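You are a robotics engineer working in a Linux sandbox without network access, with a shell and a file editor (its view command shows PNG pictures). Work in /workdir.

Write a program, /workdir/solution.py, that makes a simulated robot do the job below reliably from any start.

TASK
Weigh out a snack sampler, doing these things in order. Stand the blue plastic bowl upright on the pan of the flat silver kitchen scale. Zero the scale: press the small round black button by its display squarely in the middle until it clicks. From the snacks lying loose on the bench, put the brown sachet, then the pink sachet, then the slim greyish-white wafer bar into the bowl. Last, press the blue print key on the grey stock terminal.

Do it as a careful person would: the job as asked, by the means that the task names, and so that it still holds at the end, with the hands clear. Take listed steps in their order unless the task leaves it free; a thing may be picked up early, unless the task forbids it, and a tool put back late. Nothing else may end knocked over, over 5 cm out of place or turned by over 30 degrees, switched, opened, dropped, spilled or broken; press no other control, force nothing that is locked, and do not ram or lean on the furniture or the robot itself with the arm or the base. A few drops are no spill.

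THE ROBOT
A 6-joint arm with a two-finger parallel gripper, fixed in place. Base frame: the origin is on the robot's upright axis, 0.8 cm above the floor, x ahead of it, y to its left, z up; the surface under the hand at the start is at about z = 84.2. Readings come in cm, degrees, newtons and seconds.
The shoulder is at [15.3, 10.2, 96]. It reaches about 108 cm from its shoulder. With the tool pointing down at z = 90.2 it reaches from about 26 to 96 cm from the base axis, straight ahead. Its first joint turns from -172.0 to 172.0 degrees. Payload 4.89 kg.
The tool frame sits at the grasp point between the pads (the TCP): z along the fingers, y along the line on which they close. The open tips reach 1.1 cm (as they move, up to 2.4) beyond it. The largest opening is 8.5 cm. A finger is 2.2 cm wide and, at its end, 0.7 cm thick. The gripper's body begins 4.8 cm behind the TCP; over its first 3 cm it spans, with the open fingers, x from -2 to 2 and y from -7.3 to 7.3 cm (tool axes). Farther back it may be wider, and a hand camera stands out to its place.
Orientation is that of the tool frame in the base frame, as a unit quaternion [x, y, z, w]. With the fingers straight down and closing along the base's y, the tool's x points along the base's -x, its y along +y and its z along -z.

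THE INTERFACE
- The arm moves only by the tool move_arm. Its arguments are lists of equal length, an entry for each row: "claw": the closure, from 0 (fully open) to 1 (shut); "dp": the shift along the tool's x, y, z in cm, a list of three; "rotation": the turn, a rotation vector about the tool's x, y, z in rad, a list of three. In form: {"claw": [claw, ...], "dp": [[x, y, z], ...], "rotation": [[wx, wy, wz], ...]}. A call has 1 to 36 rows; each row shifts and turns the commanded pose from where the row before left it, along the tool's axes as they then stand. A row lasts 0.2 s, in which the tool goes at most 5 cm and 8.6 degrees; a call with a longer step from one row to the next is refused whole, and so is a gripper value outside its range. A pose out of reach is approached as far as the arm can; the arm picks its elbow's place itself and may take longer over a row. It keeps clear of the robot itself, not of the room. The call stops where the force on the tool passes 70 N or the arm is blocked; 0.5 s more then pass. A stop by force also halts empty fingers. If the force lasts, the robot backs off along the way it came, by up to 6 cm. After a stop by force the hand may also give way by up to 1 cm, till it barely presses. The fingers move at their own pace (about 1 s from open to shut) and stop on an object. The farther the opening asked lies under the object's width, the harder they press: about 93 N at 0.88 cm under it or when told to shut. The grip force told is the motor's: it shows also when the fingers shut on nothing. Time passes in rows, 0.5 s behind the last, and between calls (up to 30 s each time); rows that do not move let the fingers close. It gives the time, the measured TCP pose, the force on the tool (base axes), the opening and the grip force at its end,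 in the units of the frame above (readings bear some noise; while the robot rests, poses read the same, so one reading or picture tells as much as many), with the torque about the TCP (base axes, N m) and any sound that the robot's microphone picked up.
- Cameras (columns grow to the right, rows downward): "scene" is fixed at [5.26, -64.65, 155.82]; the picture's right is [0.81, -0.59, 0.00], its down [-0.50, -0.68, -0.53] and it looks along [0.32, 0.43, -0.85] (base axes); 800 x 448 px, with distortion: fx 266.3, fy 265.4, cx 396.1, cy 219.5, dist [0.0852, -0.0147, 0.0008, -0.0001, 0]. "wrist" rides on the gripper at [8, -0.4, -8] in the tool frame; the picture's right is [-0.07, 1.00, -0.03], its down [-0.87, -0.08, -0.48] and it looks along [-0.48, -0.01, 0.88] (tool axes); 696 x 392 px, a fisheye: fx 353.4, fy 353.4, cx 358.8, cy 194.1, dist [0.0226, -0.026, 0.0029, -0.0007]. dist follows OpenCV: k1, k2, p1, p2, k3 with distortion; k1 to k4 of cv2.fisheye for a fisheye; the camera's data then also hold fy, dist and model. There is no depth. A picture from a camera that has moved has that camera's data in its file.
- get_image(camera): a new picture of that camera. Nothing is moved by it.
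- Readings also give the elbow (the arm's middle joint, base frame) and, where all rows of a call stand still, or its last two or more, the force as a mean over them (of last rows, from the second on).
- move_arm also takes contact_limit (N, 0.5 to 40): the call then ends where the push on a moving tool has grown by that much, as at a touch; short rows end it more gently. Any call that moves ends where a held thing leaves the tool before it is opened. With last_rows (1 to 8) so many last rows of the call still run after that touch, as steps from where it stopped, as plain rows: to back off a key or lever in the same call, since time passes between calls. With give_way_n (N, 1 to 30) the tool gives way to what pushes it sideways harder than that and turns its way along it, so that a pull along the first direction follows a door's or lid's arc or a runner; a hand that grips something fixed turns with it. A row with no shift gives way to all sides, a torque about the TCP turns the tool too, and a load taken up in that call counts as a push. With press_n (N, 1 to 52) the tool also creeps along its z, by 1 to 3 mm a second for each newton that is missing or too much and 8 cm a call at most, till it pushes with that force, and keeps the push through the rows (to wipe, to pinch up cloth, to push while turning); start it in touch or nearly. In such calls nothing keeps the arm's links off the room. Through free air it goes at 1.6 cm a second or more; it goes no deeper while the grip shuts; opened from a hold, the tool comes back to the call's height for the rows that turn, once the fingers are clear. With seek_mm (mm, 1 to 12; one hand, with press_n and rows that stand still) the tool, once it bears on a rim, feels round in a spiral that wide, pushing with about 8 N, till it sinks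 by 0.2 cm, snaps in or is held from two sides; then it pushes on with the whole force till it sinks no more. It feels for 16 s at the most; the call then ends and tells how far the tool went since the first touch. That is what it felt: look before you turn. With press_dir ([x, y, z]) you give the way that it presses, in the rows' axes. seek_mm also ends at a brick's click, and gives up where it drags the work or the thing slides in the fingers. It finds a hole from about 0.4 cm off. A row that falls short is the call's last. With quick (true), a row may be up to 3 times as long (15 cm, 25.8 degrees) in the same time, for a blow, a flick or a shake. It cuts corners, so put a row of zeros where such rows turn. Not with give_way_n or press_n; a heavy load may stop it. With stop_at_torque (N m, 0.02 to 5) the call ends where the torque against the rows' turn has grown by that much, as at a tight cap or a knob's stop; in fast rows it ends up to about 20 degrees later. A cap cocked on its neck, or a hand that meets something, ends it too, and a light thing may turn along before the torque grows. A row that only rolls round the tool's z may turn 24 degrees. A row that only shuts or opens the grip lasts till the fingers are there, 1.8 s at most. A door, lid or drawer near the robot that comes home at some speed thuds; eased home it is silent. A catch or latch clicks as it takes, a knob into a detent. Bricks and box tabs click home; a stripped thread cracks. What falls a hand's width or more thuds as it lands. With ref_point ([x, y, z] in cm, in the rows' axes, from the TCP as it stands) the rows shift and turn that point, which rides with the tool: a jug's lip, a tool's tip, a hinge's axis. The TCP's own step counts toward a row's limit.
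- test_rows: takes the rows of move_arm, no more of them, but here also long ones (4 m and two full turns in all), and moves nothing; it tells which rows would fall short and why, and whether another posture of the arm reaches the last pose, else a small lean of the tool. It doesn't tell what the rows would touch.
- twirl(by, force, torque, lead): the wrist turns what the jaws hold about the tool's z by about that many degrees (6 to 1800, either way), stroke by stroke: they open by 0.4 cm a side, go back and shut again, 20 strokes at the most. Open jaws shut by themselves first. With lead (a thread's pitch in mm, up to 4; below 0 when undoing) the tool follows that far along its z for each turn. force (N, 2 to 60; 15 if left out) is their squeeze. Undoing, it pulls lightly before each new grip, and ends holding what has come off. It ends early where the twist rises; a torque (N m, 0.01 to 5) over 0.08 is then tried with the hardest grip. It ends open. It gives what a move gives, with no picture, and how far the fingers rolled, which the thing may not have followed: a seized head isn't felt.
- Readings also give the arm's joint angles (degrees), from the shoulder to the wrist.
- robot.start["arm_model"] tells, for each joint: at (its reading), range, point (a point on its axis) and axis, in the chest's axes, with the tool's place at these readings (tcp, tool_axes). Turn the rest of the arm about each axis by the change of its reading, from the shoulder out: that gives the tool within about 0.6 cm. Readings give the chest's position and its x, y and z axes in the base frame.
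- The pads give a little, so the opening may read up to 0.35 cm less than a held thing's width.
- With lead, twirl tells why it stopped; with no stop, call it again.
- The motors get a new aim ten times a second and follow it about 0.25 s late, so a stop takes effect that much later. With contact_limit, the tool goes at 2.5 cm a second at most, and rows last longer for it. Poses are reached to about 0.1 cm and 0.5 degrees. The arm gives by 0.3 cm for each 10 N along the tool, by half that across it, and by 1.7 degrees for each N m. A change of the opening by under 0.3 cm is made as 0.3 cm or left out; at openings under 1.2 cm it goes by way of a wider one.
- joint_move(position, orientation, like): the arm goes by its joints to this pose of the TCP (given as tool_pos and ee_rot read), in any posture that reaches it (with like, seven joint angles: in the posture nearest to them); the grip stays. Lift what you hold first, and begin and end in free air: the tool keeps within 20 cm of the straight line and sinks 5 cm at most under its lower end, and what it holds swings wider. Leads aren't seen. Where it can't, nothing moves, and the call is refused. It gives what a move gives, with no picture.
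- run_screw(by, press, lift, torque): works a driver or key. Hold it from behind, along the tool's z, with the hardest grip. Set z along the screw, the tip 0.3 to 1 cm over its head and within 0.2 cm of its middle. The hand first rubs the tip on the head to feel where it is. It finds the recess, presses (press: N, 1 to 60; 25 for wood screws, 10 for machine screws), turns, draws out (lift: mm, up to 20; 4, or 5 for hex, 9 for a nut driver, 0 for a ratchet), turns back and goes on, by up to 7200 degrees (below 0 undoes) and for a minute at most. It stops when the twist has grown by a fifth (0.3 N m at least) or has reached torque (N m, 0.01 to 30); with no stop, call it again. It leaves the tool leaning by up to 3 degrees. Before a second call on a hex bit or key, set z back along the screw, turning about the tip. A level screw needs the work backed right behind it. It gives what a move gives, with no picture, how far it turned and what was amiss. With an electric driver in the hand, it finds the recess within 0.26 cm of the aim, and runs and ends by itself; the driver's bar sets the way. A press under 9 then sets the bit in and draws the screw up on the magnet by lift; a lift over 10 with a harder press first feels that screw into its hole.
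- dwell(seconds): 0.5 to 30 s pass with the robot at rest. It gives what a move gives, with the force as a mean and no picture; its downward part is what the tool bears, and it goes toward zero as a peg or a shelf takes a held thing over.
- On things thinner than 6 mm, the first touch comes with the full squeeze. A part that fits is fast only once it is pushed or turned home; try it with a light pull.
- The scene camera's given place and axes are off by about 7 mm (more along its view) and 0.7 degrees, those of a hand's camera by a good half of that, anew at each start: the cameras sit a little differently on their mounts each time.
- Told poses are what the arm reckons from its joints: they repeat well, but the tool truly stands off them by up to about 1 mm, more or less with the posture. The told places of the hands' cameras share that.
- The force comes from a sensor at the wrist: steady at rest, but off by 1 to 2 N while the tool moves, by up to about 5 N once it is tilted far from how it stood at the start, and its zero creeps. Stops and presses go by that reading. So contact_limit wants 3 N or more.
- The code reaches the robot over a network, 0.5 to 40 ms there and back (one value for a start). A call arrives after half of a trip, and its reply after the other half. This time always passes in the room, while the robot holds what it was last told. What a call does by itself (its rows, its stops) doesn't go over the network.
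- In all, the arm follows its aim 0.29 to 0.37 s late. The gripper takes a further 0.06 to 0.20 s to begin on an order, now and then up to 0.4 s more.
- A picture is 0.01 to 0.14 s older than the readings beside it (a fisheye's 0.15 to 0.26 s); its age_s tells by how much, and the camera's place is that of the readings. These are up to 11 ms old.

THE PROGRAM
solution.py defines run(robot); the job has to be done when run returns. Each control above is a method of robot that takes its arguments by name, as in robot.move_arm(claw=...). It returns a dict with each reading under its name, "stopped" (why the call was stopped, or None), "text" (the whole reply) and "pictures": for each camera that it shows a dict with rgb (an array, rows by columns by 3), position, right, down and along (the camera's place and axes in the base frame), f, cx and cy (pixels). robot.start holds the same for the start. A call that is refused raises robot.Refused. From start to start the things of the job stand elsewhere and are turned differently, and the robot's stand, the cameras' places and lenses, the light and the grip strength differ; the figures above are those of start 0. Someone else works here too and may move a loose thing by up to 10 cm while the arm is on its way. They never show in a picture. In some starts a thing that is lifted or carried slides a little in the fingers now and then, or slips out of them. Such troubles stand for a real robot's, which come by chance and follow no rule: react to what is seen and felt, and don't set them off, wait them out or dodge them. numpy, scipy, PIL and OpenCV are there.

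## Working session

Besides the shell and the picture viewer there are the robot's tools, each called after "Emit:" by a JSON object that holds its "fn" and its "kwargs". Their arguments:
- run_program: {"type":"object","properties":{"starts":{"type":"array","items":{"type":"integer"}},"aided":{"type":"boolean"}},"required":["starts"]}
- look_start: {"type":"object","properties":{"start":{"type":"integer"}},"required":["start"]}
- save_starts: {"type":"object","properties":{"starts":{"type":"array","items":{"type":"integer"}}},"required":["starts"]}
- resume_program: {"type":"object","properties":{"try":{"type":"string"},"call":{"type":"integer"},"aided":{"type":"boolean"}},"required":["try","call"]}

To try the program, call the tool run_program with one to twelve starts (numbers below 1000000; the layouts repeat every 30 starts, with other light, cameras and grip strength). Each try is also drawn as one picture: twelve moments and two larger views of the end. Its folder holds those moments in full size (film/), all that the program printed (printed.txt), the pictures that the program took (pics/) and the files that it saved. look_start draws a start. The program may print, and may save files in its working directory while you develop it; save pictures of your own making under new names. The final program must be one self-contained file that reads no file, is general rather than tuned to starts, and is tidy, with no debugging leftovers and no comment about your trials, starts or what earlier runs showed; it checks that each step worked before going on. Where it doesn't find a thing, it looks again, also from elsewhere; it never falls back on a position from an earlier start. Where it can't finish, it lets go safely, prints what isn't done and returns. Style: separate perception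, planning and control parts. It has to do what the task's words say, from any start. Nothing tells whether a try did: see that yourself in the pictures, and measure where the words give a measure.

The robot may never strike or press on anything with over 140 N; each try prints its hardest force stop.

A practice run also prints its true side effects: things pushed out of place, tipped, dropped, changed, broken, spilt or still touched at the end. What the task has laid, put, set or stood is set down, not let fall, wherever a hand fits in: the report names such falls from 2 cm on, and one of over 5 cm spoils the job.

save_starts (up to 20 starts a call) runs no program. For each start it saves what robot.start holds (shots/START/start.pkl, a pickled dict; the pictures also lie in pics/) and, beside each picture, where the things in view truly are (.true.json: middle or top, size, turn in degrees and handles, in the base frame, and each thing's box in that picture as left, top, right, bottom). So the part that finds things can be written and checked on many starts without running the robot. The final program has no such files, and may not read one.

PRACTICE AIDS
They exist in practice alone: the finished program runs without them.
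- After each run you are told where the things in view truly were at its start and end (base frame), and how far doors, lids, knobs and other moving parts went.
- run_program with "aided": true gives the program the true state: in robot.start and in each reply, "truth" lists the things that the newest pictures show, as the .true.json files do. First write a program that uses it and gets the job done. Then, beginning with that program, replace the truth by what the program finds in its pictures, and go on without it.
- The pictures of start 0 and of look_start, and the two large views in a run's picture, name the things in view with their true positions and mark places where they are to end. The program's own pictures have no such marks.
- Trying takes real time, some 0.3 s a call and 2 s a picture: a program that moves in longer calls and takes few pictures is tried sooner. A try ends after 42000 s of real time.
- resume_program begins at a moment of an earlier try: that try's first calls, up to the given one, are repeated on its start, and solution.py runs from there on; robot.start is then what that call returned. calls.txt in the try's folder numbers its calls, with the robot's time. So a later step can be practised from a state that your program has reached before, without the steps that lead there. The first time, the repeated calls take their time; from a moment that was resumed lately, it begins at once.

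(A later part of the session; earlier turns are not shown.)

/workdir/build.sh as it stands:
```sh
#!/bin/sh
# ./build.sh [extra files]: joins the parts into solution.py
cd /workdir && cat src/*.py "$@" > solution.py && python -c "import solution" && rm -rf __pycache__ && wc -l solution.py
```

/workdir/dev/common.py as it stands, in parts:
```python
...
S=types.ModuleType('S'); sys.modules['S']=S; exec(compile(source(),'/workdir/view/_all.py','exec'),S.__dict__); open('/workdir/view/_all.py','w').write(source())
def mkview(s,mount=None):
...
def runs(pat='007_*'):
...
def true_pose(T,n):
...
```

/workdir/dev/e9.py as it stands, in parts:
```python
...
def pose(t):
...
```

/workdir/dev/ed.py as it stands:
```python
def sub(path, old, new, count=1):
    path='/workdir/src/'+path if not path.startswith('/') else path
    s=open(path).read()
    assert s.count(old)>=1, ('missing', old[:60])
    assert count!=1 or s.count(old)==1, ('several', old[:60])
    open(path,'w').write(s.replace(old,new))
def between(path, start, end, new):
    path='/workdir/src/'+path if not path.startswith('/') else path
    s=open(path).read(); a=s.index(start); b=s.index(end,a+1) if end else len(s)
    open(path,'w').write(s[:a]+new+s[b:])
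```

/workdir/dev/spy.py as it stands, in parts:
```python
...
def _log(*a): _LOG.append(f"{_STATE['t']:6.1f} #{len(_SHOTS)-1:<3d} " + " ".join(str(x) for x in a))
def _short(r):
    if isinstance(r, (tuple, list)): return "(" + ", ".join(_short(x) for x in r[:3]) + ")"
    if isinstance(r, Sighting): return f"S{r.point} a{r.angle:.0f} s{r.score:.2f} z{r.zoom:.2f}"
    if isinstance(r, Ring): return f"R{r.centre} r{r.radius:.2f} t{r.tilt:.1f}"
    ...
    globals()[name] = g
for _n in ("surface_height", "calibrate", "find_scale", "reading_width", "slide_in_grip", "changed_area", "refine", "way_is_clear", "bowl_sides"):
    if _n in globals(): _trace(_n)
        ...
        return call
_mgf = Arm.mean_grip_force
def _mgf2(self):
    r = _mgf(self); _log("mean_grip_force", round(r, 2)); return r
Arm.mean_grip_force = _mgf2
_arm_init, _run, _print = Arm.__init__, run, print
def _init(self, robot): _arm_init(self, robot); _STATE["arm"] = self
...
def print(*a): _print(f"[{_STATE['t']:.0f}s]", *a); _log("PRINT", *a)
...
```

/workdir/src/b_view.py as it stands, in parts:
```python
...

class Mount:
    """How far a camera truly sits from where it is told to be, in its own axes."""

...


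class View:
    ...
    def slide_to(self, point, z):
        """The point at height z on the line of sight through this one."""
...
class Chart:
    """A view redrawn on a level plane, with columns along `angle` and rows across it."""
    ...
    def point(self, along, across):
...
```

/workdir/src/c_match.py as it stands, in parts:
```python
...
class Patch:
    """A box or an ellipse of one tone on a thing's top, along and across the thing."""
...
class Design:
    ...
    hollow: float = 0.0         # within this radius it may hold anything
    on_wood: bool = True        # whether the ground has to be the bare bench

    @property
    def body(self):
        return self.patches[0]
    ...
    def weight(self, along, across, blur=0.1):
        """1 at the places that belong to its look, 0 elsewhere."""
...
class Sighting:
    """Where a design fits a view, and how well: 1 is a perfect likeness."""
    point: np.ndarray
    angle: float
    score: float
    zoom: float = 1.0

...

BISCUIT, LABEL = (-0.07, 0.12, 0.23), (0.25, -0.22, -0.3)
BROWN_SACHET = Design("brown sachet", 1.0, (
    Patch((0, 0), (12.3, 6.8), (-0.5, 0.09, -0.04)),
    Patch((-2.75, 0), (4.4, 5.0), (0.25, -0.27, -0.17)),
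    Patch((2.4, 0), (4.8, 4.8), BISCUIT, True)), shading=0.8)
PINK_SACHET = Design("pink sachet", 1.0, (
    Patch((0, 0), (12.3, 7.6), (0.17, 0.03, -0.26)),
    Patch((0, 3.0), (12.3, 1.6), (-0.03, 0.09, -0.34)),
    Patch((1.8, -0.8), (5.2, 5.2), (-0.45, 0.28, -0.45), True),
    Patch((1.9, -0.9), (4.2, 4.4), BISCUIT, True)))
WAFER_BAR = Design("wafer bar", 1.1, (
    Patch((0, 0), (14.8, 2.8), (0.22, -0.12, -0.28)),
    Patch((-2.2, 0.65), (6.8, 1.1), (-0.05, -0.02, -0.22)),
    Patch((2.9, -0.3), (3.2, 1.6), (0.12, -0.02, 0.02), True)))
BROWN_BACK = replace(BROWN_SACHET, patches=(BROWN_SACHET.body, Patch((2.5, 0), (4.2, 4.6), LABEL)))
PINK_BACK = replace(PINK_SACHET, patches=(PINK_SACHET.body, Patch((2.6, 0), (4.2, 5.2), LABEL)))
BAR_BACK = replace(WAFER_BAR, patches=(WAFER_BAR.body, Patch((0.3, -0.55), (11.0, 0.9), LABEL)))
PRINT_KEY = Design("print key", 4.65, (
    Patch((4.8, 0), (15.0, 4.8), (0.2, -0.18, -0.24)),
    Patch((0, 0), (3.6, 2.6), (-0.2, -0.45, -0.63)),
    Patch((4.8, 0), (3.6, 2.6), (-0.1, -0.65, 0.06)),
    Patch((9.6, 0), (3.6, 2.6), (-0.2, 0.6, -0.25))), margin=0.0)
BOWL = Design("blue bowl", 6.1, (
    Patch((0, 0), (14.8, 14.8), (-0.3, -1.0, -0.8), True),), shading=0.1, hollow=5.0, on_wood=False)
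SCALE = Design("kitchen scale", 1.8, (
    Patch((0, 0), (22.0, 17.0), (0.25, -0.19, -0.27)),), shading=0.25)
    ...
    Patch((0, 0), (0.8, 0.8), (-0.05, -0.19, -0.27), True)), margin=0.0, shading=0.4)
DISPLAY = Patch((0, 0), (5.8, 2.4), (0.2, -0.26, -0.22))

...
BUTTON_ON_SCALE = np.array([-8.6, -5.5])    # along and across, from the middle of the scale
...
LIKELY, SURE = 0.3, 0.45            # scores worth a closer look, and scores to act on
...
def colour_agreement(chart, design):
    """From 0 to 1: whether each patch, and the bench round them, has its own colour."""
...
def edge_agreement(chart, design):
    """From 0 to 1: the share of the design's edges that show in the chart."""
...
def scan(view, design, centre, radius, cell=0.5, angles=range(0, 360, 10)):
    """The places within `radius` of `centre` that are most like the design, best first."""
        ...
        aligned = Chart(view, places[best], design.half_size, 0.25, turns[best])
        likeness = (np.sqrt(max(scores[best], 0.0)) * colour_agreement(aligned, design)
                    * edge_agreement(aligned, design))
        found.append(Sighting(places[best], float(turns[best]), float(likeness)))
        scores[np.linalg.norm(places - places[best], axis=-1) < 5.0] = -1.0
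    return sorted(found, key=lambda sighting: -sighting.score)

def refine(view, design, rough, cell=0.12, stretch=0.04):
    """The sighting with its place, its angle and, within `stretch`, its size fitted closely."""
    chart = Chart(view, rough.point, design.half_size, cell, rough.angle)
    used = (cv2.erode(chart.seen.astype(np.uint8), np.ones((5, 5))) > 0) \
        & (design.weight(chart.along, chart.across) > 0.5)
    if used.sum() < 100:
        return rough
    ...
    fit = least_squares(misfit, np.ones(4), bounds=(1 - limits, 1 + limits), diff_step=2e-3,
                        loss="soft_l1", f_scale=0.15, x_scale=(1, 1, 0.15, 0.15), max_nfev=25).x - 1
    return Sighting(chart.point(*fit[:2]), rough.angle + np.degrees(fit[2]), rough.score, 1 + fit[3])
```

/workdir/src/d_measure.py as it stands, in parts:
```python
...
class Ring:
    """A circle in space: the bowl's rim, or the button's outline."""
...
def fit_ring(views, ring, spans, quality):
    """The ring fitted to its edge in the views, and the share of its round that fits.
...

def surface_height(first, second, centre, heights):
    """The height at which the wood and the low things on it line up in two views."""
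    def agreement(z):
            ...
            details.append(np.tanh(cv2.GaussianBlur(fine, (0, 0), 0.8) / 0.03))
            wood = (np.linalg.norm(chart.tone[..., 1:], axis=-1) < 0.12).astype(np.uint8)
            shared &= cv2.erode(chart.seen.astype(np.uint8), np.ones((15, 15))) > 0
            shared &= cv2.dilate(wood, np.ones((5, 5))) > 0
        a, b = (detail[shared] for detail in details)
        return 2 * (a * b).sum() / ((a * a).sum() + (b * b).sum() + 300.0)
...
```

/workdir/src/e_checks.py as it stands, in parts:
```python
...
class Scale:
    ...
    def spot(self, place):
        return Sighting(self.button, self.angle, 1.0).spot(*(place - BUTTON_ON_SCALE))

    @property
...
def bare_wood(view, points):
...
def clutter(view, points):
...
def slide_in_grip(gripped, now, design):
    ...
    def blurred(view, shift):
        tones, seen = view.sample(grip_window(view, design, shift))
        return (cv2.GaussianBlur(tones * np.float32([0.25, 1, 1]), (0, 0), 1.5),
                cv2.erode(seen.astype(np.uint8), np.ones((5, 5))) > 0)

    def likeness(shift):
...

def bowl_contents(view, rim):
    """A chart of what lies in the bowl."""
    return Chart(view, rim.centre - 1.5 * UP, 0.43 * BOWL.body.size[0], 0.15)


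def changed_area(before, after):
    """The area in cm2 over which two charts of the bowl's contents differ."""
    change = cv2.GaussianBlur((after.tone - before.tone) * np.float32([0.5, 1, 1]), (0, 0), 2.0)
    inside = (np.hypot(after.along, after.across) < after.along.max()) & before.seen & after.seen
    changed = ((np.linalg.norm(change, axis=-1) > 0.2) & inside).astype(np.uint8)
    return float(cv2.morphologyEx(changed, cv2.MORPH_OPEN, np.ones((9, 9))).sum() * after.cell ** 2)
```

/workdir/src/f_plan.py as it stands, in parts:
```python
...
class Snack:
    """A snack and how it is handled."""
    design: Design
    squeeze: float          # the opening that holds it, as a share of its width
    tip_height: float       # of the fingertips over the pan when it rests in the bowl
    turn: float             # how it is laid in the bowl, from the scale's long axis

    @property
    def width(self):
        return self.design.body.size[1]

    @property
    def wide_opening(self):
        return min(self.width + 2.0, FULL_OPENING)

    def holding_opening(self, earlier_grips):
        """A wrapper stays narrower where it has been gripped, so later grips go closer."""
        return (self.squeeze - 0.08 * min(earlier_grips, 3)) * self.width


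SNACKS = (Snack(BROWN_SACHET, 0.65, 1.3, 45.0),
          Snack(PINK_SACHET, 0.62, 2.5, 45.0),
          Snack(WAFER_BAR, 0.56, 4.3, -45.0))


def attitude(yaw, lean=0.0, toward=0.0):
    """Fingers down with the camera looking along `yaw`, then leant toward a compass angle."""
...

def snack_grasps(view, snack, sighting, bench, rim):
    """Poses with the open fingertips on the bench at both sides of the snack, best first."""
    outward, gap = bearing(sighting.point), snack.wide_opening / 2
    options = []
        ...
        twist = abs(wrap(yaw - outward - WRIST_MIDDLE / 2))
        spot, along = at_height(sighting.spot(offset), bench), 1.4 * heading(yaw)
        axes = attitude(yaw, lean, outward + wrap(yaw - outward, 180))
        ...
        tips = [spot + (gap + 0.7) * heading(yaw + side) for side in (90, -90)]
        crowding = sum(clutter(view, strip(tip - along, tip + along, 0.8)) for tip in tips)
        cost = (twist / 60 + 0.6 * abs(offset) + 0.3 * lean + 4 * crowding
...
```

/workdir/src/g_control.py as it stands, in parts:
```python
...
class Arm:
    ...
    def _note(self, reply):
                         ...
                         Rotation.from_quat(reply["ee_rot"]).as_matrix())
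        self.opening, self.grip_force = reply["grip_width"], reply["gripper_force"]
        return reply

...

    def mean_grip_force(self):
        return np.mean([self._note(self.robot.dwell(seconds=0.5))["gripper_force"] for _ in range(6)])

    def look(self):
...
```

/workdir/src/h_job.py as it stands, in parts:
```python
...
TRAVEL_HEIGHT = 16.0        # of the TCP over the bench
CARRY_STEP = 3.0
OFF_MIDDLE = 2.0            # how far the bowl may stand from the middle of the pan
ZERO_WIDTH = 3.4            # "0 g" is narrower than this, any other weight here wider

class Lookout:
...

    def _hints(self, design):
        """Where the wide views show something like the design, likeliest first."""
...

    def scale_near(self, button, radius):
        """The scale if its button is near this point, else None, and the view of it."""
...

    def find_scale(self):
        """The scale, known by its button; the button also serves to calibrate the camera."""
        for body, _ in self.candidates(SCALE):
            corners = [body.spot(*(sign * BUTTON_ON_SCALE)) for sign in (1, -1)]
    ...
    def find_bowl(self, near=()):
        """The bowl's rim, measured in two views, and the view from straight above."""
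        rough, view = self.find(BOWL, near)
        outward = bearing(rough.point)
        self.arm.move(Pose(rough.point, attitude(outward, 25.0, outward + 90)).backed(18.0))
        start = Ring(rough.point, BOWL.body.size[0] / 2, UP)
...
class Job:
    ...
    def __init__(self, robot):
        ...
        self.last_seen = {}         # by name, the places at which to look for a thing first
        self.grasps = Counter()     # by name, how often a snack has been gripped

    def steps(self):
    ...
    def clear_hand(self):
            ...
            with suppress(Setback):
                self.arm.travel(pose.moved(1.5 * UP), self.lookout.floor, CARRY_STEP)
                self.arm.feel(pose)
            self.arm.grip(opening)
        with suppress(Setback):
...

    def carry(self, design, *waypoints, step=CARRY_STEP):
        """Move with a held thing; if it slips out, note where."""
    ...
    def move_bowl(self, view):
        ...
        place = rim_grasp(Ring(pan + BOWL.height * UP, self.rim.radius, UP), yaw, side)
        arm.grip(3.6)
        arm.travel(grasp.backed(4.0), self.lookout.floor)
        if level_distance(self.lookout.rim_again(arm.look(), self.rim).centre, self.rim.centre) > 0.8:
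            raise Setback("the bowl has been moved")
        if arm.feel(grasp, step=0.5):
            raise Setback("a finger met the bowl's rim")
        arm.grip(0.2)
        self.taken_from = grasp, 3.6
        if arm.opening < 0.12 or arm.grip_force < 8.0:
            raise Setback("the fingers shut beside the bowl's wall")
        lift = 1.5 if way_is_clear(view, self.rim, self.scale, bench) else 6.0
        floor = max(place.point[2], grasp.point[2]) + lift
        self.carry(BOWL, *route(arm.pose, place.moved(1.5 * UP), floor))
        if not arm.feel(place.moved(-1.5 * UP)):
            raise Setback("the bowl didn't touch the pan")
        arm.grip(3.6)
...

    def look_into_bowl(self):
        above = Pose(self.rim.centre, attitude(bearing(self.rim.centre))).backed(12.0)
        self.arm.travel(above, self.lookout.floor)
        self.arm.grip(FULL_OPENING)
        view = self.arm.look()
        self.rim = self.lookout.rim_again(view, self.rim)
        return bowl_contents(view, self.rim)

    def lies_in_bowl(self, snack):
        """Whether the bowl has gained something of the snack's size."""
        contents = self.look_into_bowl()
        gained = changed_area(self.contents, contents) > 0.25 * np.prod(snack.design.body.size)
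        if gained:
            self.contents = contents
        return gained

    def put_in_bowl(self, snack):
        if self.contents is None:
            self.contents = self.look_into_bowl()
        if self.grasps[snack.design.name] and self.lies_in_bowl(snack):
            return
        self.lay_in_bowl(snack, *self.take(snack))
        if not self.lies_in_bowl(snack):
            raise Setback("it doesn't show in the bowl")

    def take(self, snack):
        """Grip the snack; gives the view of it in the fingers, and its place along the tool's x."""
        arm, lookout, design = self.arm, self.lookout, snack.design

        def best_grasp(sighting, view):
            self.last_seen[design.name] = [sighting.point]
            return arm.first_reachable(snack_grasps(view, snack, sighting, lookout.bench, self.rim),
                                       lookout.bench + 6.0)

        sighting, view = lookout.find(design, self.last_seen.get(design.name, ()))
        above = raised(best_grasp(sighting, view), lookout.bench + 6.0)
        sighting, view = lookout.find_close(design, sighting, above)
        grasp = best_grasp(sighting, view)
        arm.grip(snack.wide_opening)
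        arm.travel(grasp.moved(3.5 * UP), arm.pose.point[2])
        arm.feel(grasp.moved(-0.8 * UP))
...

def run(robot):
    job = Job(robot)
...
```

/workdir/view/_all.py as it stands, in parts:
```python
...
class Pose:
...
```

```bash
cd /workdir/dev && cat > /tmp/p5.py <<'E'
from ed import *
# --- matching
sub('c_match.py','''    on_wood: bool = True        # whether the ground has to be the bare bench
''','''    on_wood: bool = True        # whether the ground has to be the bare bench
    trust: float = 1.0          # lower for a plain look, which other things come close to
''')
sub('c_match.py','''    """Where a design fits a view, and how well: 1 is a perfect likeness."""
    point: np.ndarray
''','''    """Where a design fits a view, and how well: 1 is a perfect likeness."""
    design: Design
    view: View
    point: np.ndarray
''')
between('c_match.py','BROWN_BACK = ','PRINT_KEY = ','')
sub('c_match.py','''DISPLAY = Patch(''','''SACHET_LABEL = Patch((2.5, 0), (4.2, 4.9), (0.25, -0.22, -0.3))
BAR_LABEL = Patch((0.3, -0.55), (11.0, 0.9), (0.25, -0.22, -0.3))
DISPLAY = Patch(''')
sub('c_match.py','BISCUIT, LABEL = (-0.07, 0.12, 0.23), (0.25, -0.22, -0.3)','BISCUIT = (-0.07, 0.12, 0.23)')
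sub('c_match.py','''        likeness = (np.sqrt(max(scores[best], 0.0)) * colour_agreement(aligned, design)
                    * edge_agreement(aligned, design))
        found.append(Sighting(places[best], float(turns[best]), float(likeness)))
''','''        likeness = (np.sqrt(max(scores[best], 0.0)) * colour_agreement(aligned, design)
                    * edge_agreement(aligned, design) * design.trust)
        found.append(Sighting(design, view, places[best], float(turns[best]), float(likeness)))
''')
sub('c_match.py','''def refine(view, design, rough, cell=0.12, stretch=0.04):
    """The sighting with its place, its angle and, within `stretch`, its size fitted closely."""
    chart = Chart(view, rough.point, design.half_size, cell, rough.angle)
    used = (cv2.erode(chart.seen.astype(np.uint8), np.ones((5, 5))) > 0) \\
        & (design.weight(chart.along, chart.across) > 0.5)
''','''def refine(rough, cell=0.12, stretch=0.04):
    """The sighting with its place, its angle and, within `stretch`, its size fitted closely."""
    design = rough.design
    chart = Chart(rough.view, rough.point, design.half_size, cell, rough.angle)
    used = shrunk(chart.seen, 2) & (design.weight(chart.along, chart.across) > 0.5)
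''')
sub('c_match.py','''                        loss="soft_l1", f_scale=0.15, x_scale=(1, 1, 0.15, 0.15), max_nfev=25).x - 1
    return Sighting(chart.point(*fit[:2]), rough.angle + np.degrees(fit[2]), rough.score, 1 + fit[3])
''','''                        loss="soft_l1", f_scale=0.15, x_scale=(1, 1, 0.15, 0.15), max_nfev=25)
    *shift, turn, growth = fit.x - 1
    return replace(rough, point=chart.point(*shift), angle=rough.angle + np.degrees(turn),
                   zoom=1 + growth)
''')
sub('b_view.py','''class Mount:''','''def shrunk(mask, cells):
    return cv2.erode(mask.astype(np.uint8), np.ones((2 * cells + 1,) * 2)) > 0


class Mount:''')
sub('d_measure.py','''            wood = (np.linalg.norm(chart.tone[..., 1:], axis=-1) < 0.12).astype(np.uint8)
            shared &= cv2.erode(chart.seen.astype(np.uint8), np.ones((15, 15))) > 0
            shared &= cv2.dilate(wood, np.ones((5, 5))) > 0
''','''            wood = np.linalg.norm(chart.tone[..., 1:], axis=-1) < 0.12
            shared &= shrunk(chart.seen, 7) & ~shrunk(~wood, 2)
''')
sub('d_measure.py','''def surface_height(''','''def triangulated(sighting, other):
    """The sighting at the height where its line of sight meets that of another one."""
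    def gap(z):
        return level_distance(*(s.view.slide_to(s.point, z) for s in (sighting, other)))

    z = min(sighting.point[2] + np.arange(-2.5, 2.6, 0.1), key=gap)
    return replace(sighting, point=sighting.view.slide_to(sighting.point, z))


def surface_height(''')
# --- checks
sub('e_checks.py','''        return Sighting(self.button, self.angle, 1.0).spot(*(place - BUTTON_ON_SCALE))
''','''        along, across = place - BUTTON_ON_SCALE
        return self.button + along * heading(self.angle) + across * heading(self.angle + 90)
''')
sub('e_checks.py','''        return (cv2.GaussianBlur(tones * np.float32([0.25, 1, 1]), (0, 0), 1.5),
                cv2.erode(seen.astype(np.uint8), np.ones((5, 5))) > 0)
''','''        return cv2.GaussianBlur(tones * np.float32([0.25, 1, 1]), (0, 0), 1.5), shrunk(seen, 2)
''')
between('e_checks.py','def bowl_contents',None,'''def bowl_contents(view, rim):
    """A chart of the bowl with what lies in it and over its rim."""
    return Chart(view, rim.centre, 0.85 * BOWL.body.size[0], 0.15)


def added_areas(before, after, radius):
    """The areas in cm2 that a thing new to the bowl covers within the rim and outside it."""
    change = cv2.GaussianBlur((after.tone - before.tone) * np.float32([0.5, 1, 1]), (0, 0), 2.0)
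    changed = (np.linalg.norm(change, axis=-1) > 0.2) & before.seen & after.seen
    _, blobs = cv2.connectedComponents((~shrunk(~shrunk(changed, 3), 3)).astype(np.uint8))
    beyond = np.hypot(after.along, after.across) - radius
    inside = (blobs > 0) & (beyond < -0.7)
    outside = np.isin(blobs, blobs[inside]) & (beyond > 0.3)
    return inside.sum() * after.cell ** 2, outside.sum() * after.cell ** 2


''')
# --- planning
between('f_plan.py','    design: Design\n','    @property\n    def wide_opening','''    design: Design
    label: Patch            # on its back
    squeeze: float          # the opening that holds it, as a share of its width
    tip_height: float       # of the fingertips over the pan when it rests in the bowl
    turn: float             # how it is laid in the bowl, from straight outward

    @property
    def name(self):
        return self.design.name

    @property
    def looks(self):
        """Face up or face down on the bench, or face up on a low thing or the bowl's rim."""
        front = self.design
        return (front, replace(front, patches=(front.body, self.label), trust=0.76),
                *(replace(front, height=height, margin=0.0, on_wood=False, trust=0.95)
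                  for height in (3.2, 6.5)))

    @property
    def width(self):
        return self.design.body.size[1]

''')
between('f_plan.py','SNACKS = ','def attitude','''SNACKS = (Snack(BROWN_SACHET, SACHET_LABEL, squeeze=0.65, tip_height=1.3, turn=45.0),
          Snack(PINK_SACHET, SACHET_LABEL, squeeze=0.62, tip_height=2.5, turn=45.0),
          Snack(WAFER_BAR, BAR_LABEL, squeeze=0.56, tip_height=4.3, turn=-45.0))


''')
sub('f_plan.py','''def snack_grasps(view, snack, sighting, bench, rim):
    """Poses with the open fingertips on the bench at both sides of the snack, best first."""
''','''def snack_grasps(snack, sighting, rim):
    """Poses with the open fingertips on the ground at both sides of the snack, best first."""
''')
sub('f_plan.py','at_height(sighting.spot(offset), bench), 1.4','sighting.spot(offset) - snack.design.height * UP, 1.4')
sub('f_plan.py','clutter(view, strip(tip - along, tip + along, 0.8)) for tip in tips)','clutter(sighting.view, strip(tip - along, tip + along, 0.8)) for tip in tips)')
# --- control
sub('g_control.py','''    def mean_grip_force(self):
        return np.mean([self._note(self.robot.dwell(seconds=0.5))["gripper_force"] for _ in range(6)])
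''','''    def holds(self):
        """Whether the fingers bear on something other than each other, however softly."""
        forces = [self._note(self.robot.dwell(seconds=0.5))["gripper_force"] for _ in range(5)]
        return self.opening > 0.12 and np.mean(forces) > 0.2
''')
sub('g_control.py','''        self.opening, self.grip_force = reply["grip_width"], reply["gripper_force"]
''','''        self.opening = reply["grip_width"]
''')
# --- job
between('h_job.py','    def _hints(','    def scale_near','''    def _hints(self, looks):
        """Where the wide views show something with one of these looks, likeliest first."""
        found = []
        for (view, scans), design in product(self.wide_views.items(), looks):
            if design not in scans:
                centre, radius = (view.tool.point, 45.0) if view.tool else ((0.0, 0.0), FARTHEST)
                scans[design] = scan(view, design, self._resting(design, centre), radius)
            found += [sighting for sighting in scans[design] if sighting.score > LIKELY
                      and NEAREST < level_distance(sighting.point) < FARTHEST]
        return [sighting.point for sighting in sorted(found, key=lambda s: -s.score)]

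    def _resting(self, design, spot):
        return at_height(spot, self.bench + design.height)

    def _shows_bench(self, spot):
        """Whether the wide views agree that there is wood round the spot."""
        square = strip(spot - (12.0, 0.0, 0.0), spot + (12.0, 0.0, 0.0), 24.0)
        wood, seen = np.sum([bare_wood(view, square) for view in self.wide_views], 0)
        return np.mean(wood > 0.7 * seen) > 0.25

    def _search_rank(self, spot):
        """Spots that the wrist camera hasn't been over come first, and of these the near ones."""
        known = any(level_distance(spot, view.tool.point) < 18.0
                    for view in self.wide_views if view.tool)
        return known, level_distance(spot, self.arm.pose.point)

    def _leads(self, looks, near):
        """Spots to look at: where the thing last was, where views hint at it, the whole bench."""
        grid = [np.array([x, y, self.bench]) for x, y in product(range(-90, 91, 20), repeat=2)
                if NEAREST < np.hypot(x, y) < FARTHEST]
        visited, asked_room = [], False

        def unvisited(spots, apart):
            return [s for s in spots if all(level_distance(s, v) > apart for v in visited)]

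        while len(visited) < VIEWS_KEPT:
            spots = unvisited(near, 6.0) or unvisited(self._hints(looks[:2]), 6.0)
            if not spots and not asked_room:
                self.remember(self.arm.look_from_room())
                asked_room = True
                continue
            spots = spots or sorted(filter(self._shows_bench, unvisited(grid, 11.0)),
                                    key=self._search_rank)
            if not spots:
                return
            visited.append(spots[0])
            yield spots[0]

    def candidates(self, looks, near=()):
        """Good sightings, from above, of a thing that has one of these looks."""
        for spot in self._leads(looks, near):
            try:
                view = self.overview(self._resting(looks[0], spot))
            except Setback:
                continue
            sighting = max((scan(view, design, self._resting(design, spot), 14.0, cell=0.35)[0]
                            for design in looks), key=lambda s: s.score)
            if sighting.score > SURE:
                yield refine(sighting, cell=0.25, stretch=0.2)

    def find(self, looks, near=()):
        for sighting in self.candidates(looks, near):
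            return sighting
        raise Setback(f"the {looks[0].name} wasn't found")

    def find_close(self, rough, pose):
        """The sighting checked and refined from a pose just over it."""
        self.arm.travel(pose, self.floor)
        sighting = scan(self.arm.look(), rough.design, rough.point, 4.0, cell=0.3)[0]
        if sighting.score < LIKELY:
            raise Setback(f"the {rough.design.name} isn't where it was seen")
        if rough.design.on_wood:
            return refine(sighting)
        return triangulated(refine(sighting, stretch=0.2), rough)

''')
sub('h_job.py','for body, _ in self.candidates(SCALE):','for body in self.candidates([SCALE]):')
sub('h_job.py','''        rough, view = self.find(BOWL, near)
        outward = bearing(rough.point)
''','''        rough = self.find([BOWL], near)
        view, outward = rough.view, bearing(rough.point)
''')
sub('h_job.py','''        self.grasps = Counter()     # by name, how often a snack has been gripped
''','''        self.searches = Counter()   # by name, how often a snack has been looked for
        self.grasps = Counter()     # by name, how often a snack has been gripped
''')
sub('h_job.py','''                self.arm.travel(pose.moved(1.5 * UP), self.lookout.floor, CARRY_STEP)
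                self.arm.feel(pose)
''','''                self.arm.travel(pose.moved(3.5 * UP), self.lookout.floor, CARRY_STEP)
                self.arm.feel(pose, step=0.3)
''')
between('h_job.py','    def carry(','    def find_scale(self):\n        if self.lookout','''    def carry(self, *waypoints, step=CARRY_STEP):
        """Move with a held thing; if the move is stopped, see whether it is still held."""
        try:
            self.arm.move(*waypoints, step=step)
        except Setback:
            if not self.arm.holds():
                self.taken_from = None
            raise

''')
sub('h_job.py','''        arm.grip(0.2)
        self.taken_from = grasp, 3.6
        if arm.opening < 0.12 or arm.grip_force < 8.0:
            raise Setback("the fingers shut beside the bowl's wall")
        lift = 1.5 if way_is_clear(view, self.rim, self.scale, bench) else 6.0
        floor = max(place.point[2], grasp.point[2]) + lift
        self.carry(BOWL, *route(arm.pose, place.moved(1.5 * UP), floor))
''','''        arm.grip(0.2)
        if not arm.holds():
            arm.grip(RIM_OPENING)
            raise Setback("the fingers shut beside the bowl's wall")
        self.taken_from = grasp, RIM_OPENING
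        lift = 2.5 if way_is_clear(view, self.rim, self.scale, bench) else 6.0
        floor = max(place.point[2], grasp.point[2]) + lift
        self.carry(*route(arm.pose, place.moved(2.5 * UP), floor))
''')
sub('h_job.py','arm.grip(3.6)','arm.grip(RIM_OPENING)',2)
sub('h_job.py','''CARRY_STEP = 3.0
''','''CARRY_STEP = 3.0
RIM_OPENING = 3.6           # of the fingers, to pass over the bowl's wall
''')
sub('h_job.py','''        if level_distance(self.lookout.rim_again(arm.look(), self.rim).centre, self.rim.centre) > 0.8:
''','''        rim_now = self.lookout.rim_again(arm.look(), self.rim)
        if level_distance(rim_now.centre, self.rim.centre) > 0.8:
''')
between('h_job.py','    def look_into_bowl','def run(','''    def look_into_bowl(self):
        """A chart of the bowl's contents; a bowl that has been shifted is first stood anew."""
        above = Pose(self.rim.centre, attitude(bearing(self.rim.centre))).backed(12.0)
        self.arm.travel(above, self.lookout.floor)
        self.arm.grip(FULL_OPENING)
        view = self.arm.look()
        with suppress(Setback):
            self.rim = self.lookout.rim_again(view, self.rim)
            if self.bowl_stands():
                return bowl_contents(view, self.rim)
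        self.stand_bowl()
        raise Setback("the bowl had been shifted")

    def lies_in_bowl(self, snack):
        """Whether the bowl has gained something of the snack's size, within its rim."""
        contents = self.look_into_bowl()
        inside, outside = np.divide(added_areas(self.contents, contents, self.rim.radius),
                                    np.prod(snack.design.body.size))
        gained = inside > 0.22 and outside < 0.15
        if gained:
            self.contents = contents
        return gained

    def put_in_bowl(self, snack):
        if self.contents is None:
            self.contents = self.look_into_bowl()
        if self.grasps[snack.name] and self.lies_in_bowl(snack):
            return
        self.lay_in_bowl(snack, *self.take(snack))
        if not self.lies_in_bowl(snack):
            raise Setback("it doesn't lie within the bowl")

    def take(self, snack):
        """Grip the snack; gives the view of it in the fingers, and its place along the tool's x."""
        arm, lookout = self.arm, self.lookout

        def best_grasp(sighting):
            self.last_seen[snack.name] = [sighting.point]
            return arm.first_reachable(snack_grasps(snack, sighting, self.rim),
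                                       sighting.point[2] + 5.0)

        looks = snack.looks if self.searches[snack.name] else [snack.design]
        self.searches[snack.name] += 1
        rough = lookout.find(looks, self.last_seen.get(snack.name, ()))
        sighting = lookout.find_close(rough, raised(best_grasp(rough), rough.point[2] + 5.0))
        grasp = best_grasp(sighting)
        arm.grip(snack.wide_opening)
        arm.travel(grasp.moved(3.5 * UP), arm.pose.point[2])
        arm.feel(grasp.moved(-1.4 * UP))
        if arm.pose.point[2] > grasp.point[2] + 0.7:
            raise Setback("a finger came down on something")
        arm.pinch(snack.holding_opening(self.grasps[snack.name]))
        gripped = arm.look()
        if clutter(gripped, grip_window(gripped, snack.design)) < 0.4 and not arm.holds():
            arm.grip(snack.wide_opening)
            raise Setback("it didn't lie between the fingers")
        self.grasps[snack.name] += 1
        self.taken_from = arm.pose, snack.wide_opening
        return gripped, arm.pose.to_tool(sighting.point)[0]

    def check_grip(self, snack, gripped):
        """A view of the held snack, and how far it has slid; a Setback if it is gone."""
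        view = self.arm.look()
        slide, likeness = slide_in_grip(gripped, view, snack.design)
        if likeness < 0.6 and not self.arm.holds():
            self.taken_from = None
            raise Setback("it is no longer between the fingers")
        return view, slide[0] if likeness > 0.35 and abs(slide[0]) > 0.7 else 0.0

    def lay_in_bowl(self, snack, gripped, offset):
        arm, origin = self.arm, self.arm.pose.point
        height = max(self.rim.centre[2] + 6.0, origin[2] + 4.0)
        self.carry(raised(arm.pose, origin[2] + 3.0), step=1.0)
        self.carry(raised(arm.pose, height))
        self.check_grip(snack, gripped)
        self.last_seen[snack.name] = list(np.linspace(self.rim.centre, origin, 5))
        self.carry(raised(laying_pose(snack, arm.opening, offset, self.scale, self.rim), height))
        view, slide = self.check_grip(snack, gripped)
        self.rim = self.lookout.rim_again(view, self.rim)
        rest = laying_pose(snack, arm.opening, offset + slide, self.scale, self.rim)
        self.carry(raised(rest, self.rim.centre[2] + 4.0))
        arm.feel(rest, step=0.4)
        arm.grip(snack.width + 0.3)
        self.taken_from = None
        arm.move(raised(arm.pose, height), step=1.0)

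    def press_print(self):
        def best_pose(key):
            return self.arm.first_reachable(pressing_poses(key.point, key.angle - 90),
                                            key.point[2] + 9.0)

        rough = self.lookout.find([PRINT_KEY])
        key = self.lookout.find_close(rough, raised(best_pose(rough), rough.point[2] + 9.0))
        if not self.press(best_pose(key)):
            raise Setback("the key didn't click")


''')
sub('/workdir/dev/spy.py','"changed_area"','"added_areas", "triangulated"')
sub('/workdir/dev/spy.py','''_mgf = Arm.mean_grip_force
def _mgf2(self):
    r = _mgf(self); _log("mean_grip_force", round(r, 2)); return r
Arm.mean_grip_force = _mgf2
''','''_mgf = Arm.holds
def _mgf2(self):
    r = _mgf(self); _log("holds", r, self.robot.last["gripper_force"]); return r
Arm.holds = _mgf2
''')
sub('/workdir/dev/spy.py','return f"S{r.point}','return f"S{len(r.design.patches)}{r.point}')
E
PYTHONPATH=. python /tmp/p5.py; cat > t_gain.py <<'E'
from common import *
for i,sh in runs(sys.argv[1]):
    ks=[k for k,s in enumerate(sh) if s['tag'].startswith('look<look_into_bowl')]; ch=[];o=[]
    for k in ks:
        s=sh[k]; v=mkview(s,S.Mount(*s['mount'])); c,_=true_pose(s['truth'],'bowl')
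        rim,share=S.fit_ring([v],S.Ring(c,7.4,S.UP),(2.5,1,.6),S.blueness); ch.append(S.bowl_contents(v,rim))
        if len(ch)>1: o.append('%d: %.0f/%.0f'%(k,*S.added_areas(ch[-2],ch[-1],rim.radius)))
    print(i,*o)
E
python t_gain.py '01[0156]_*'
```

```text
0 24: 66/0 30: 74/0 36: 30/0
61 24: 66/0 30: 0/0 31: 0/0 38: 0/0 39: 0/0 46: 61/0 52: 32/1
101 24: 65/0 30: 0/0 31: 0/0 37: 0/0 38: 0/0 47: 0/0 53: 0/0
102 26: 70/0 32: 49/34 38: 45/13
119 24: 68/0 36: 0/0 37: 0/0 46: 0/0 47: 0/0 73: 0/0
92 28: 67/0 34: 75/0 40: 31/0
95 24: 65/0 30: 65/0 36: 22/0
98 24: 69/0 30: 0/0 31: 0/0 37: 0/0 38: 0/0 44: 37/25 50: 101/23
101 24: 63/0 30: 64/0 36: 31/0
103 24: 63/0 30: 69/0 36: 33/0
104 24: 68/0 30: 70/0 36: 36/0
105 24: 69/0 30: 68/0 36: 36/0
119 26: 68/0 36: 61/0 42: 33/0
98 24: 67/0 30: 71/0 36: 37/0
106 25: 65/0 31: 64/0 37: 32/0
107 25: 65/0 31: 68/0 37: 34/0
108 28: 64/0 34: 69/0 40: 32/0
109 25: 64/0 31: 61/0 37: 32/0
110 25: 68/0 31: 73/0 37: 38/0
111 25: 66/0 31: 66/0 37: 38/0
112 25: 67/0 42: 69/0 48: 35/0
113 27: 65/0 33: 64/0 39: 34/0
```

```bash
cd /workdir/dev && cat > /tmp/p6.py <<'E'
from ed import *
sub('h_job.py','''        gained = inside > 0.22 and outside < 0.15
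''','''        overhang = 0.15 if self.searches[snack.name] < 3 else inside
        gained = inside > 0.22 and outside < overhang
''')
sub('h_job.py','''        """Whether the bowl has gained something of the snack's size, within its rim."""
''','''        """Whether the bowl has gained something of the snack's size, within its rim.

        A snack that can't be laid any better may jut out with its smaller part."""
''')
E
PYTHONPATH=. python /tmp/p6.py; cat > drop.py <<'E'

# ---- development fault injection
_carry, _DROPPED = Job.carry, set()
def _carry2(self, *wps, step=CARRY_STEP):
    arm = self.arm; a, b = arm.pose, wps[-1]; key = len(self.grasps)
    if level_distance(a.point, b.point) > 10 and key not in _DROPPED:
        _DROPPED.add(key)
        rng = np.random.default_rng(int(abs(arm.robot.start["tool_pos"][0]) * 1000) + key)
        f = rng.uniform(0.15, 1.0)
        if len(wps) > 1: arm.move(wps[0], step=step); a = arm.pose
        ps = poses_between(a, raised(b, a.point[2]), 0.5, 8); p = ps[int(f * (len(ps) - 1))]
        arm.move(p, step=step); w = FULL_OPENING * (1 - arm.claw)
        arm.grip(min(8.5, w + 3.5)); arm.grip(w)
        print("DROP", key, "at", round(level_distance(p.point, b.point), 1), "before the goal")
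        wps = wps[-1:]
    _carry(self, *wps, step=step)
Job.carry = _carry2
E
cd .. && ./build.sh dev/spy.py dev/drop.py
```

```text
1409 solution.py
```

Emit:
{"fn": "run_program", "kwargs": {"starts": [114,115,116,117], "aided": true}}

```text
start 114: the program ran to its end; ended at 169 s after 209 calls; force stops 0; side effects: none; picture: runs/021_start114/film.png
truly, at the start (base frame, cm): plastic bowl middle [43.1, -21.2, 88.8], turned 149.0 degrees; kitchen scale pan top [32.2, -43.5, 87.6], turned -141.0 degrees; kitchen scale tare button middle [21.4, -38.9, 87.7], slid to -0.0 (shut 0.0, open 0.2); cocoa biscuit sachet middle [-0.5, -55.0, 86.6], turned -1.0 degrees; sugar cracker sachet middle [69.7, 6.2, 86.6], turned -134.0 degrees; coconut wafer bar middle [53.9, -5.0, 86.7], turned -90.0 degrees; print key middle [68.8, -53.5, 90.1], slid to -0.0 (shut 0.0, open 0.3); kitchen scale middle [31.1, -42.1, 86.7], turned -141.0 degrees; chocolate wafer box middle [20.5, -70.8, 87.4], turned -123.0 degrees
truly, at the end (base frame, cm): plastic bowl middle [32.2, -43.2, 90.6], turned 144.0 degrees; kitchen scale pan top [32.2, -43.5, 87.6], turned -141.0 degrees; kitchen scale tare button middle [21.4, -38.9, 87.7], slid to -0.0 (shut 0.0, open 0.2); cocoa biscuit sachet middle [-2.6, -62.8, 86.6], turned -1.0 degrees; sugar cracker sachet middle [69.7, 6.2, 86.6], turned -134.0 degrees; coconut wafer bar middle [53.9, -5.0, 86.7], turned -90.0 degrees; print key middle [68.8, -53.5, 90.1], slid to -0.0 (shut 0.0, open 0.3); chocolate wafer box middle [20.5, -70.8, 87.4], turned -123.0 degrees; cheese cracker sachet middle [8.9, -93.0, 95.5], turned -139.0 degrees; cheese cracker sachet middle [8.9, -93.0, 93.8], turned -136.0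 degrees; matcha sachet middle [2.8, -98.6, 95.5], turned -137.0 degrees; matcha sachet middle [2.8, -98.6, 93.8], turned -136.0 degrees
truly, parts that move: kitchen scale tare button slides from 0 (shut) to 2 (open) mm: -0 at the start, -0 to 2 on the way, -0 at the end; print key slides from 0 (shut) to 3 (open) mm: -0 at the start, -0 to -0 on the way, -0 at the end; scanner trigger slides from 0 (shut) to 4 (open) mm: -0 at the start, -0 to -0 on the way, -0 at the end; save key slides from 0 (shut) to 3 (open) mm: -0 at the start, -0 to -0 on the way, -0 at the end; clear key slides from 0 (shut) to 3 (open) mm: -0 at the start, -0 to -0 on the way, -0 at the end; plus key slides from 0 (shut) to 3 (open) mm: -0 at the start, -0 to -0 on the way, -0 at the end; minus key slides from 0 (shut) to 3 (open) mm: -0 at the start, -0 to -0 on the way, -0 at the end; top bench drawer slides from 0 (shut) to 495 (open) mm: 0 at the start, 0 to 0 on the way, 0 at the end
[62s] DROP 0 at 17.8 before the goal
[69s] Setback while trying to stand the bowl on the scale: the bowl didn't touch the pan
[151s] Setback while trying to put the brown sachet into the bowl: the brown sachet isn't where it was seen
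[154s] Setback while trying to put the brown sachet into the bowl: the place is out of reach
[159s] Setback while trying to put the brown sachet into the bowl: the place is out of reach
[163s] Setback while trying to put the brown sachet into the bowl: the place is out of reach
[166s] Setback while trying to put the brown sachet into the bowl: the place is out of reach
[169s] Not done: put the brown sachet into the bowl; put the pink sachet into the bowl; put the wafer bar into the bowl; press the print key

start 115: the program ran to its end; ended at 372 s after 302 calls; force stops 0; side effects: s cocoa was dropped, not set down; cocoa biscuit sachet was let fall 6 cm into its place; picture: runs/021_start115/film.png
truly, at the start (base frame, cm): plastic bowl middle [47.6, -11.6, 88.8], turned -61.0 degrees; kitchen scale pan top [41.0, -33.3, 87.6], turned -127.0 degrees; kitchen scale tare button middle [29.4, -31.4, 87.7], slid to -0.0 (shut 0.0, open 0.2); cocoa biscuit sachet middle [23.5, -45.0, 86.6], turned 43.0 degrees; sugar cracker sachet middle [87.0, 15.1, 86.6], turned -30.0 degrees; coconut wafer bar middle [68.2, -1.1, 86.7], turned -148.0 degrees; print key middle [79.4, -38.9, 90.1], slid to -0.0 (shut 0.0, open 0.3); kitchen scale middle [39.6, -32.3, 86.7], turned -127.0 degrees; scanner trigger middle [49.7, -58.0, 89.1], slid to -0.0 (shut 0.0, open 0.4)
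truly, at the end (base frame, cm): plastic bowl middle [40.9, -33.6, 90.6], turned -14.0 degrees; kitchen scale pan top [41.0, -33.3, 87.6], turned -127.0 degrees; kitchen scale tare button middle [29.4, -31.4, 87.7], slid to -0.0 (shut 0.0, open 0.2); cocoa biscuit sachet middle [40.8, -33.7, 89.7]; sugar cracker sachet middle [41.0, -33.4, 91.0]; coconut wafer bar middle [40.9, -34.1, 92.4]; print key middle [79.4, -38.9, 90.1], slid to -0.0 (shut 0.0, open 0.3); save key middle [82.5, -35.2, 90.1], slid to -0.0 (shut 0.0, open 0.3); plus key middle [83.9, -39.7, 90.1], slid to -0.0 (shut 0.0, open 0.3); minus key middle [87.1, -35.8, 90.1], slid to -0.0 (shut 0.0, open 0.3); terminal mode slider middle [87.4, -43.5, 90.5], slid to 0.0 (shut 0.0, open 1.6); clear key middle [85.5, -31.5, 90.1], slid to -0.0 (shut 0.0, open 0.3); stock terminal middle [86.7, -42.6, 91.5], turned -130.0 degrees; terminal power switch middle [91.8, -38.2, 90.5], slid to 1.6 (shut 0.0, open 1.6); checked cloth middle [68.1, -30.0, 87.8], its own corners [[74.8, -38.3, 86.0], [63.1, -38.9, 86.1], [58.7, -21.3, 86.0], [79.5, -30.6, 90.2]], 36% lying open; printer lid middle [101.3, -33.6, 95.4], turned to -0.0 degrees (shut 0.0, open 105.0)
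truly, parts that move: kitchen scale tare button slides from 0 (shut) to 2 (open) mm: -0 at the start, -0 to 2 on the way, -0 at the end; print key slides from 0 (shut) to 3 (open) mm: -0 at the start, -0 to 2.5 on the way, -0 at the end; scanner trigger slides from 0 (shut) to 4 (open) mm: -0 at the start, -0 to -0 on the way, -0 at the end; save key slides from 0 (shut) to 3 (open) mm: -0 at the start, -0 to -0 on the way, -0 at the end; clear key slides from 0 (shut) to 3 (open) mm: -0 at the start, -0 to -0 on the way, -0 at the end; plus key slides from 0 (shut) to 3 (open) mm: -0 at the start, -0 to -0 on the way, -0 at the end; minus key slides from 0 (shut) to 3 (open) mm: -0 at the start, -0 to -0 on the way, -0 at the end; ink pad lid turns from 0 (shut) to 170 (open) degrees: -0 at the start, -0 to -0 on the way, -0 at the end
[60s] DROP 0 at 6.9 before the goal
[66s] Setback while trying to stand the bowl on the scale: the bowl didn't touch the pan
[163s] DROP 1 at 1.5 before the goal
[170s] Setback while trying to put the brown sachet into the bowl: it is no longer between the fingers
[207s] DROP 2 at 40.0 before the goal
[216s] Setback while trying to put the pink sachet into the bowl: it is no longer between the fingers
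[302s] DROP 3 at 16.3 before the goal
[310s] Setback while trying to put the wafer bar into the bowl: it is no longer between the fingers
[372s] All steps are done.

start 116: the program ran to its end; ended at 442 s after 328 calls; force stops 0; side effects: none; picture: runs/021_start116/film.png
truly, at the start (base frame, cm): plastic bowl middle [53.4, -21.8, 88.8], turned 164.0 degrees; kitchen scale pan top [38.1, -46.7, 87.6], turned -134.0 degrees; kitchen scale tare button middle [26.8, -43.5, 87.7], slid to -0.0 (shut 0.0, open 0.2); cocoa biscuit sachet middle [9.2, -56.2, 86.6], turned 39.0 degrees; sugar cracker sachet middle [77.4, -4.1, 86.6], turned -172.0 degrees; coconut wafer bar middle [68.0, -13.3, 86.7], turned 51.0 degrees; print key middle [75.3, -56.3, 90.1], slid to -0.0 (shut 0.0, open 0.3); kitchen scale middle [36.8, -45.5, 86.7], turned -134.0 degrees; checked cloth middle [65.2, -46.1, 87.8], its own corners [[70.8, -55.1, 86.1], [59.2, -54.3, 86.1], [57.0, -36.3, 86.1], [76.5, -48.1, 90.2]], 36% lying open
truly, at the end (base frame, cm): plastic bowl middle [38.5, -47.1, 90.6], turned -174.0 degrees; kitchen scale pan top [38.1, -46.7, 87.6], turned -134.0 degrees; kitchen scale tare button middle [26.8, -43.5, 87.7], slid to -0.0 (shut 0.0, open 0.2); cocoa biscuit sachet middle [38.5, -46.4, 89.7]; sugar cracker sachet middle [39.8, -43.5, 92.5]; coconut wafer bar middle [38.7, -46.2, 92.2]; print key middle [75.3, -56.3, 90.1], slid to -0.0 (shut 0.0, open 0.3); save key middle [78.8, -53.0, 90.1], slid to -0.0 (shut 0.0, open 0.3); plus key middle [79.7, -57.6, 90.1], slid to -0.0 (shut 0.0, open 0.3); minus key middle [83.4, -54.2, 90.1], slid to -0.0 (shut 0.0, open 0.3); clear key middle [82.3, -49.7, 90.1], slid to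 -0.0 (shut 0.0, open 0.3); terminal mode slider middle [82.7, -61.8, 90.5], slid to 0.0 (shut 0.0, open 1.6); stock terminal middle [82.1, -60.9, 91.5], turned -137.0 degrees; checked cloth middle [65.2, -46.1, 87.8], its own corners [[70.8, -55.1, 86.1], [59.2, -54.3, 86.2], [57.0, -36.3, 86.1], [76.5, -47.9, 90.3]], 36% lying open; terminal power switch middle [87.7, -57.1, 90.5], slid to 1.6 (shut 0.0, open 1.6); printer lid middle [97.8, -53.8, 95.4], turned to -0.0 degrees (shut 0.0, open 105.0)
truly, parts that move: kitchen scale tare button slides from 0 (shut) to 2 (open) mm: -0 at the start, -0 to 1.3 on the way, -0 at the end; print key slides from 0 (shut) to 3 (open) mm: -0 at the start, -0 to 2.2 on the way, -0 at the end; scanner trigger slides from 0 (shut) to 4 (open) mm: -0 at the start, -0 to -0 on the way, -0 at the end; save key slides from 0 (shut) to 3 (open) mm: -0 at the start, -0 to -0 on the way, -0 at the end; clear key slides from 0 (shut) to 3 (open) mm: -0 at the start, -0 to -0 on the way, -0 at the end; plus key slides from 0 (shut) to 3 (open) mm: -0 at the start, -0 to -0 on the way, -0 at the end; minus key slides from 0 (shut) to 3 (open) mm: -0 at the start, -0 to -0 on the way, -0 at the end; top bench drawer slides from 0 (shut) to 495 (open) mm: 0 at the start, 0 to 0 on the way, 0 at the end
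[60s] DROP 0 at 21.0 before the goal
[67s] Setback while trying to stand the bowl on the scale: the bowl didn't touch the pan
[175s] DROP 1 at 16.3 before the goal
[183s] Setback while trying to put the brown sachet into the bowl: it is no longer between the fingers
[270s] DROP 2 at 2.5 before the goal
[278s] Setback while trying to put the pink sachet into the bowl: it is no longer between the fingers
[323s] Setback while trying to put the pink sachet into the bowl: it is no longer between the fingers
[364s] DROP 3 at 23.4 before the goal
[372s] Setback while trying to put the wafer bar into the bowl: it is no longer between the fingers
[442s] All steps are done.

start 117: the program ran to its end; ended at 513 s after 484 calls; force stops 0; side effects: s cocoa was dropped, not set down; cocoa biscuit sachet was let fall 10 cm into its place; picture: runs/021_start117/film.png
truly, at the start (base frame, cm): plastic bowl middle [56.5, -10.5, 87.3], turned 42.0 degrees; kitchen scale pan top [42.5, -37.1, 86.0], turned -134.0 degrees; kitchen scale tare button middle [31.2, -33.8, 86.1], slid to -0.0 (shut 0.0, open 0.2); cocoa biscuit sachet middle [14.4, -51.4, 85.1], turned -34.0 degrees; sugar cracker sachet middle [79.0, 18.5, 85.1], turned 85.0 degrees; coconut wafer bar middle [71.5, -0.6, 85.1], turned 37.0 degrees; print key middle [79.6, -41.8, 88.5], slid to -0.0 (shut 0.0, open 0.3)
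truly, at the end (base frame, cm): plastic bowl middle [42.6, -37.0, 89.1], turned 46.0 degrees; cocoa biscuit sachet middle [34.7, -42.1, 86.4]; sugar cracker sachet middle [79.0, 18.5, 85.1], turned 85.0 degrees; coconut wafer bar middle [71.5, -0.6, 85.1], turned 37.0 degrees; print key middle [79.6, -41.8, 88.5], slid to -0.0 (shut 0.0, open 0.3); matcha sachet middle [19.7, -94.8, 94.0], turned -130.0 degrees; milk cracker sachet middle [14.5, -101.8, 94.0], turned -130.0 degrees; milk cracker sachet middle [14.5, -101.8, 92.3], turned -129.0 degrees; milk cracker sachet middle [14.5, -101.8, 90.6], turned -130.0 degrees; cheese cracker sachet middle [25.1, -88.5, 94.0], turned -132.0 degrees; cheese cracker sachet middle [25.1, -88.5, 92.3], turned -129.0 degrees; cheese cracker sachet middle [25.2, -88.6, 90.6], turned -131.0 degrees
truly, parts that move: kitchen scale tare button slides from 0 (shut) to 2 (open) mm: -0 at the start, -0 to 1.4 on the way, -0 at the end; print key slides from 0 (shut) to 3 (open) mm: -0 at the start, -0 to -0 on the way, -0 at the end; scanner trigger slides from 0 (shut) to 4 (open) mm: -0 at the start, -0 to -0 on the way, -0 at the end; save key slides from 0 (shut) to 3 (open) mm: -0 at the start, -0 to -0 on the way, -0 at the end; clear key slides from 0 (shut) to 3 (open) mm: -0 at the start, -0 to -0 on the way, -0 at the end; plus key slides from 0 (shut) to 3 (open) mm: -0 at the start, -0 to -0 on the way, -0 at the end; minus key slides from 0 (shut) to 3 (open) mm: -0 at the start, -0 to -0 on the way, -0 at the end; foot charging pin slides from 0 (shut) to 3 (open) mm: -0 at the start, -0 to -0 on the way, -0 at the end
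[62s] DROP 0 at 19.4 before the goal
[68s] Setback while trying to stand the bowl on the scale: the bowl didn't touch the pan
[182s] DROP 1 at 9.4 before the goal
[190s] Setback while trying to put the brown sachet into the bowl: it is no longer between the fingers
[292s] Setback while trying to put the brown sachet into the bowl: the brown sachet wasn't found
[312s] Setback while trying to put the brown sachet into the bowl: the brown sachet isn't where it was seen
[404s] Setback while trying to put the brown sachet into the bowl: the brown sachet wasn't found
[510s] Setback while trying to put the brown sachet into the bowl: the brown sachet wasn't found
[513s] Not done: put the brown sachet into the bowl; put the pink sachet into the bowl; put the wafer bar into the bowl; press the print key
```

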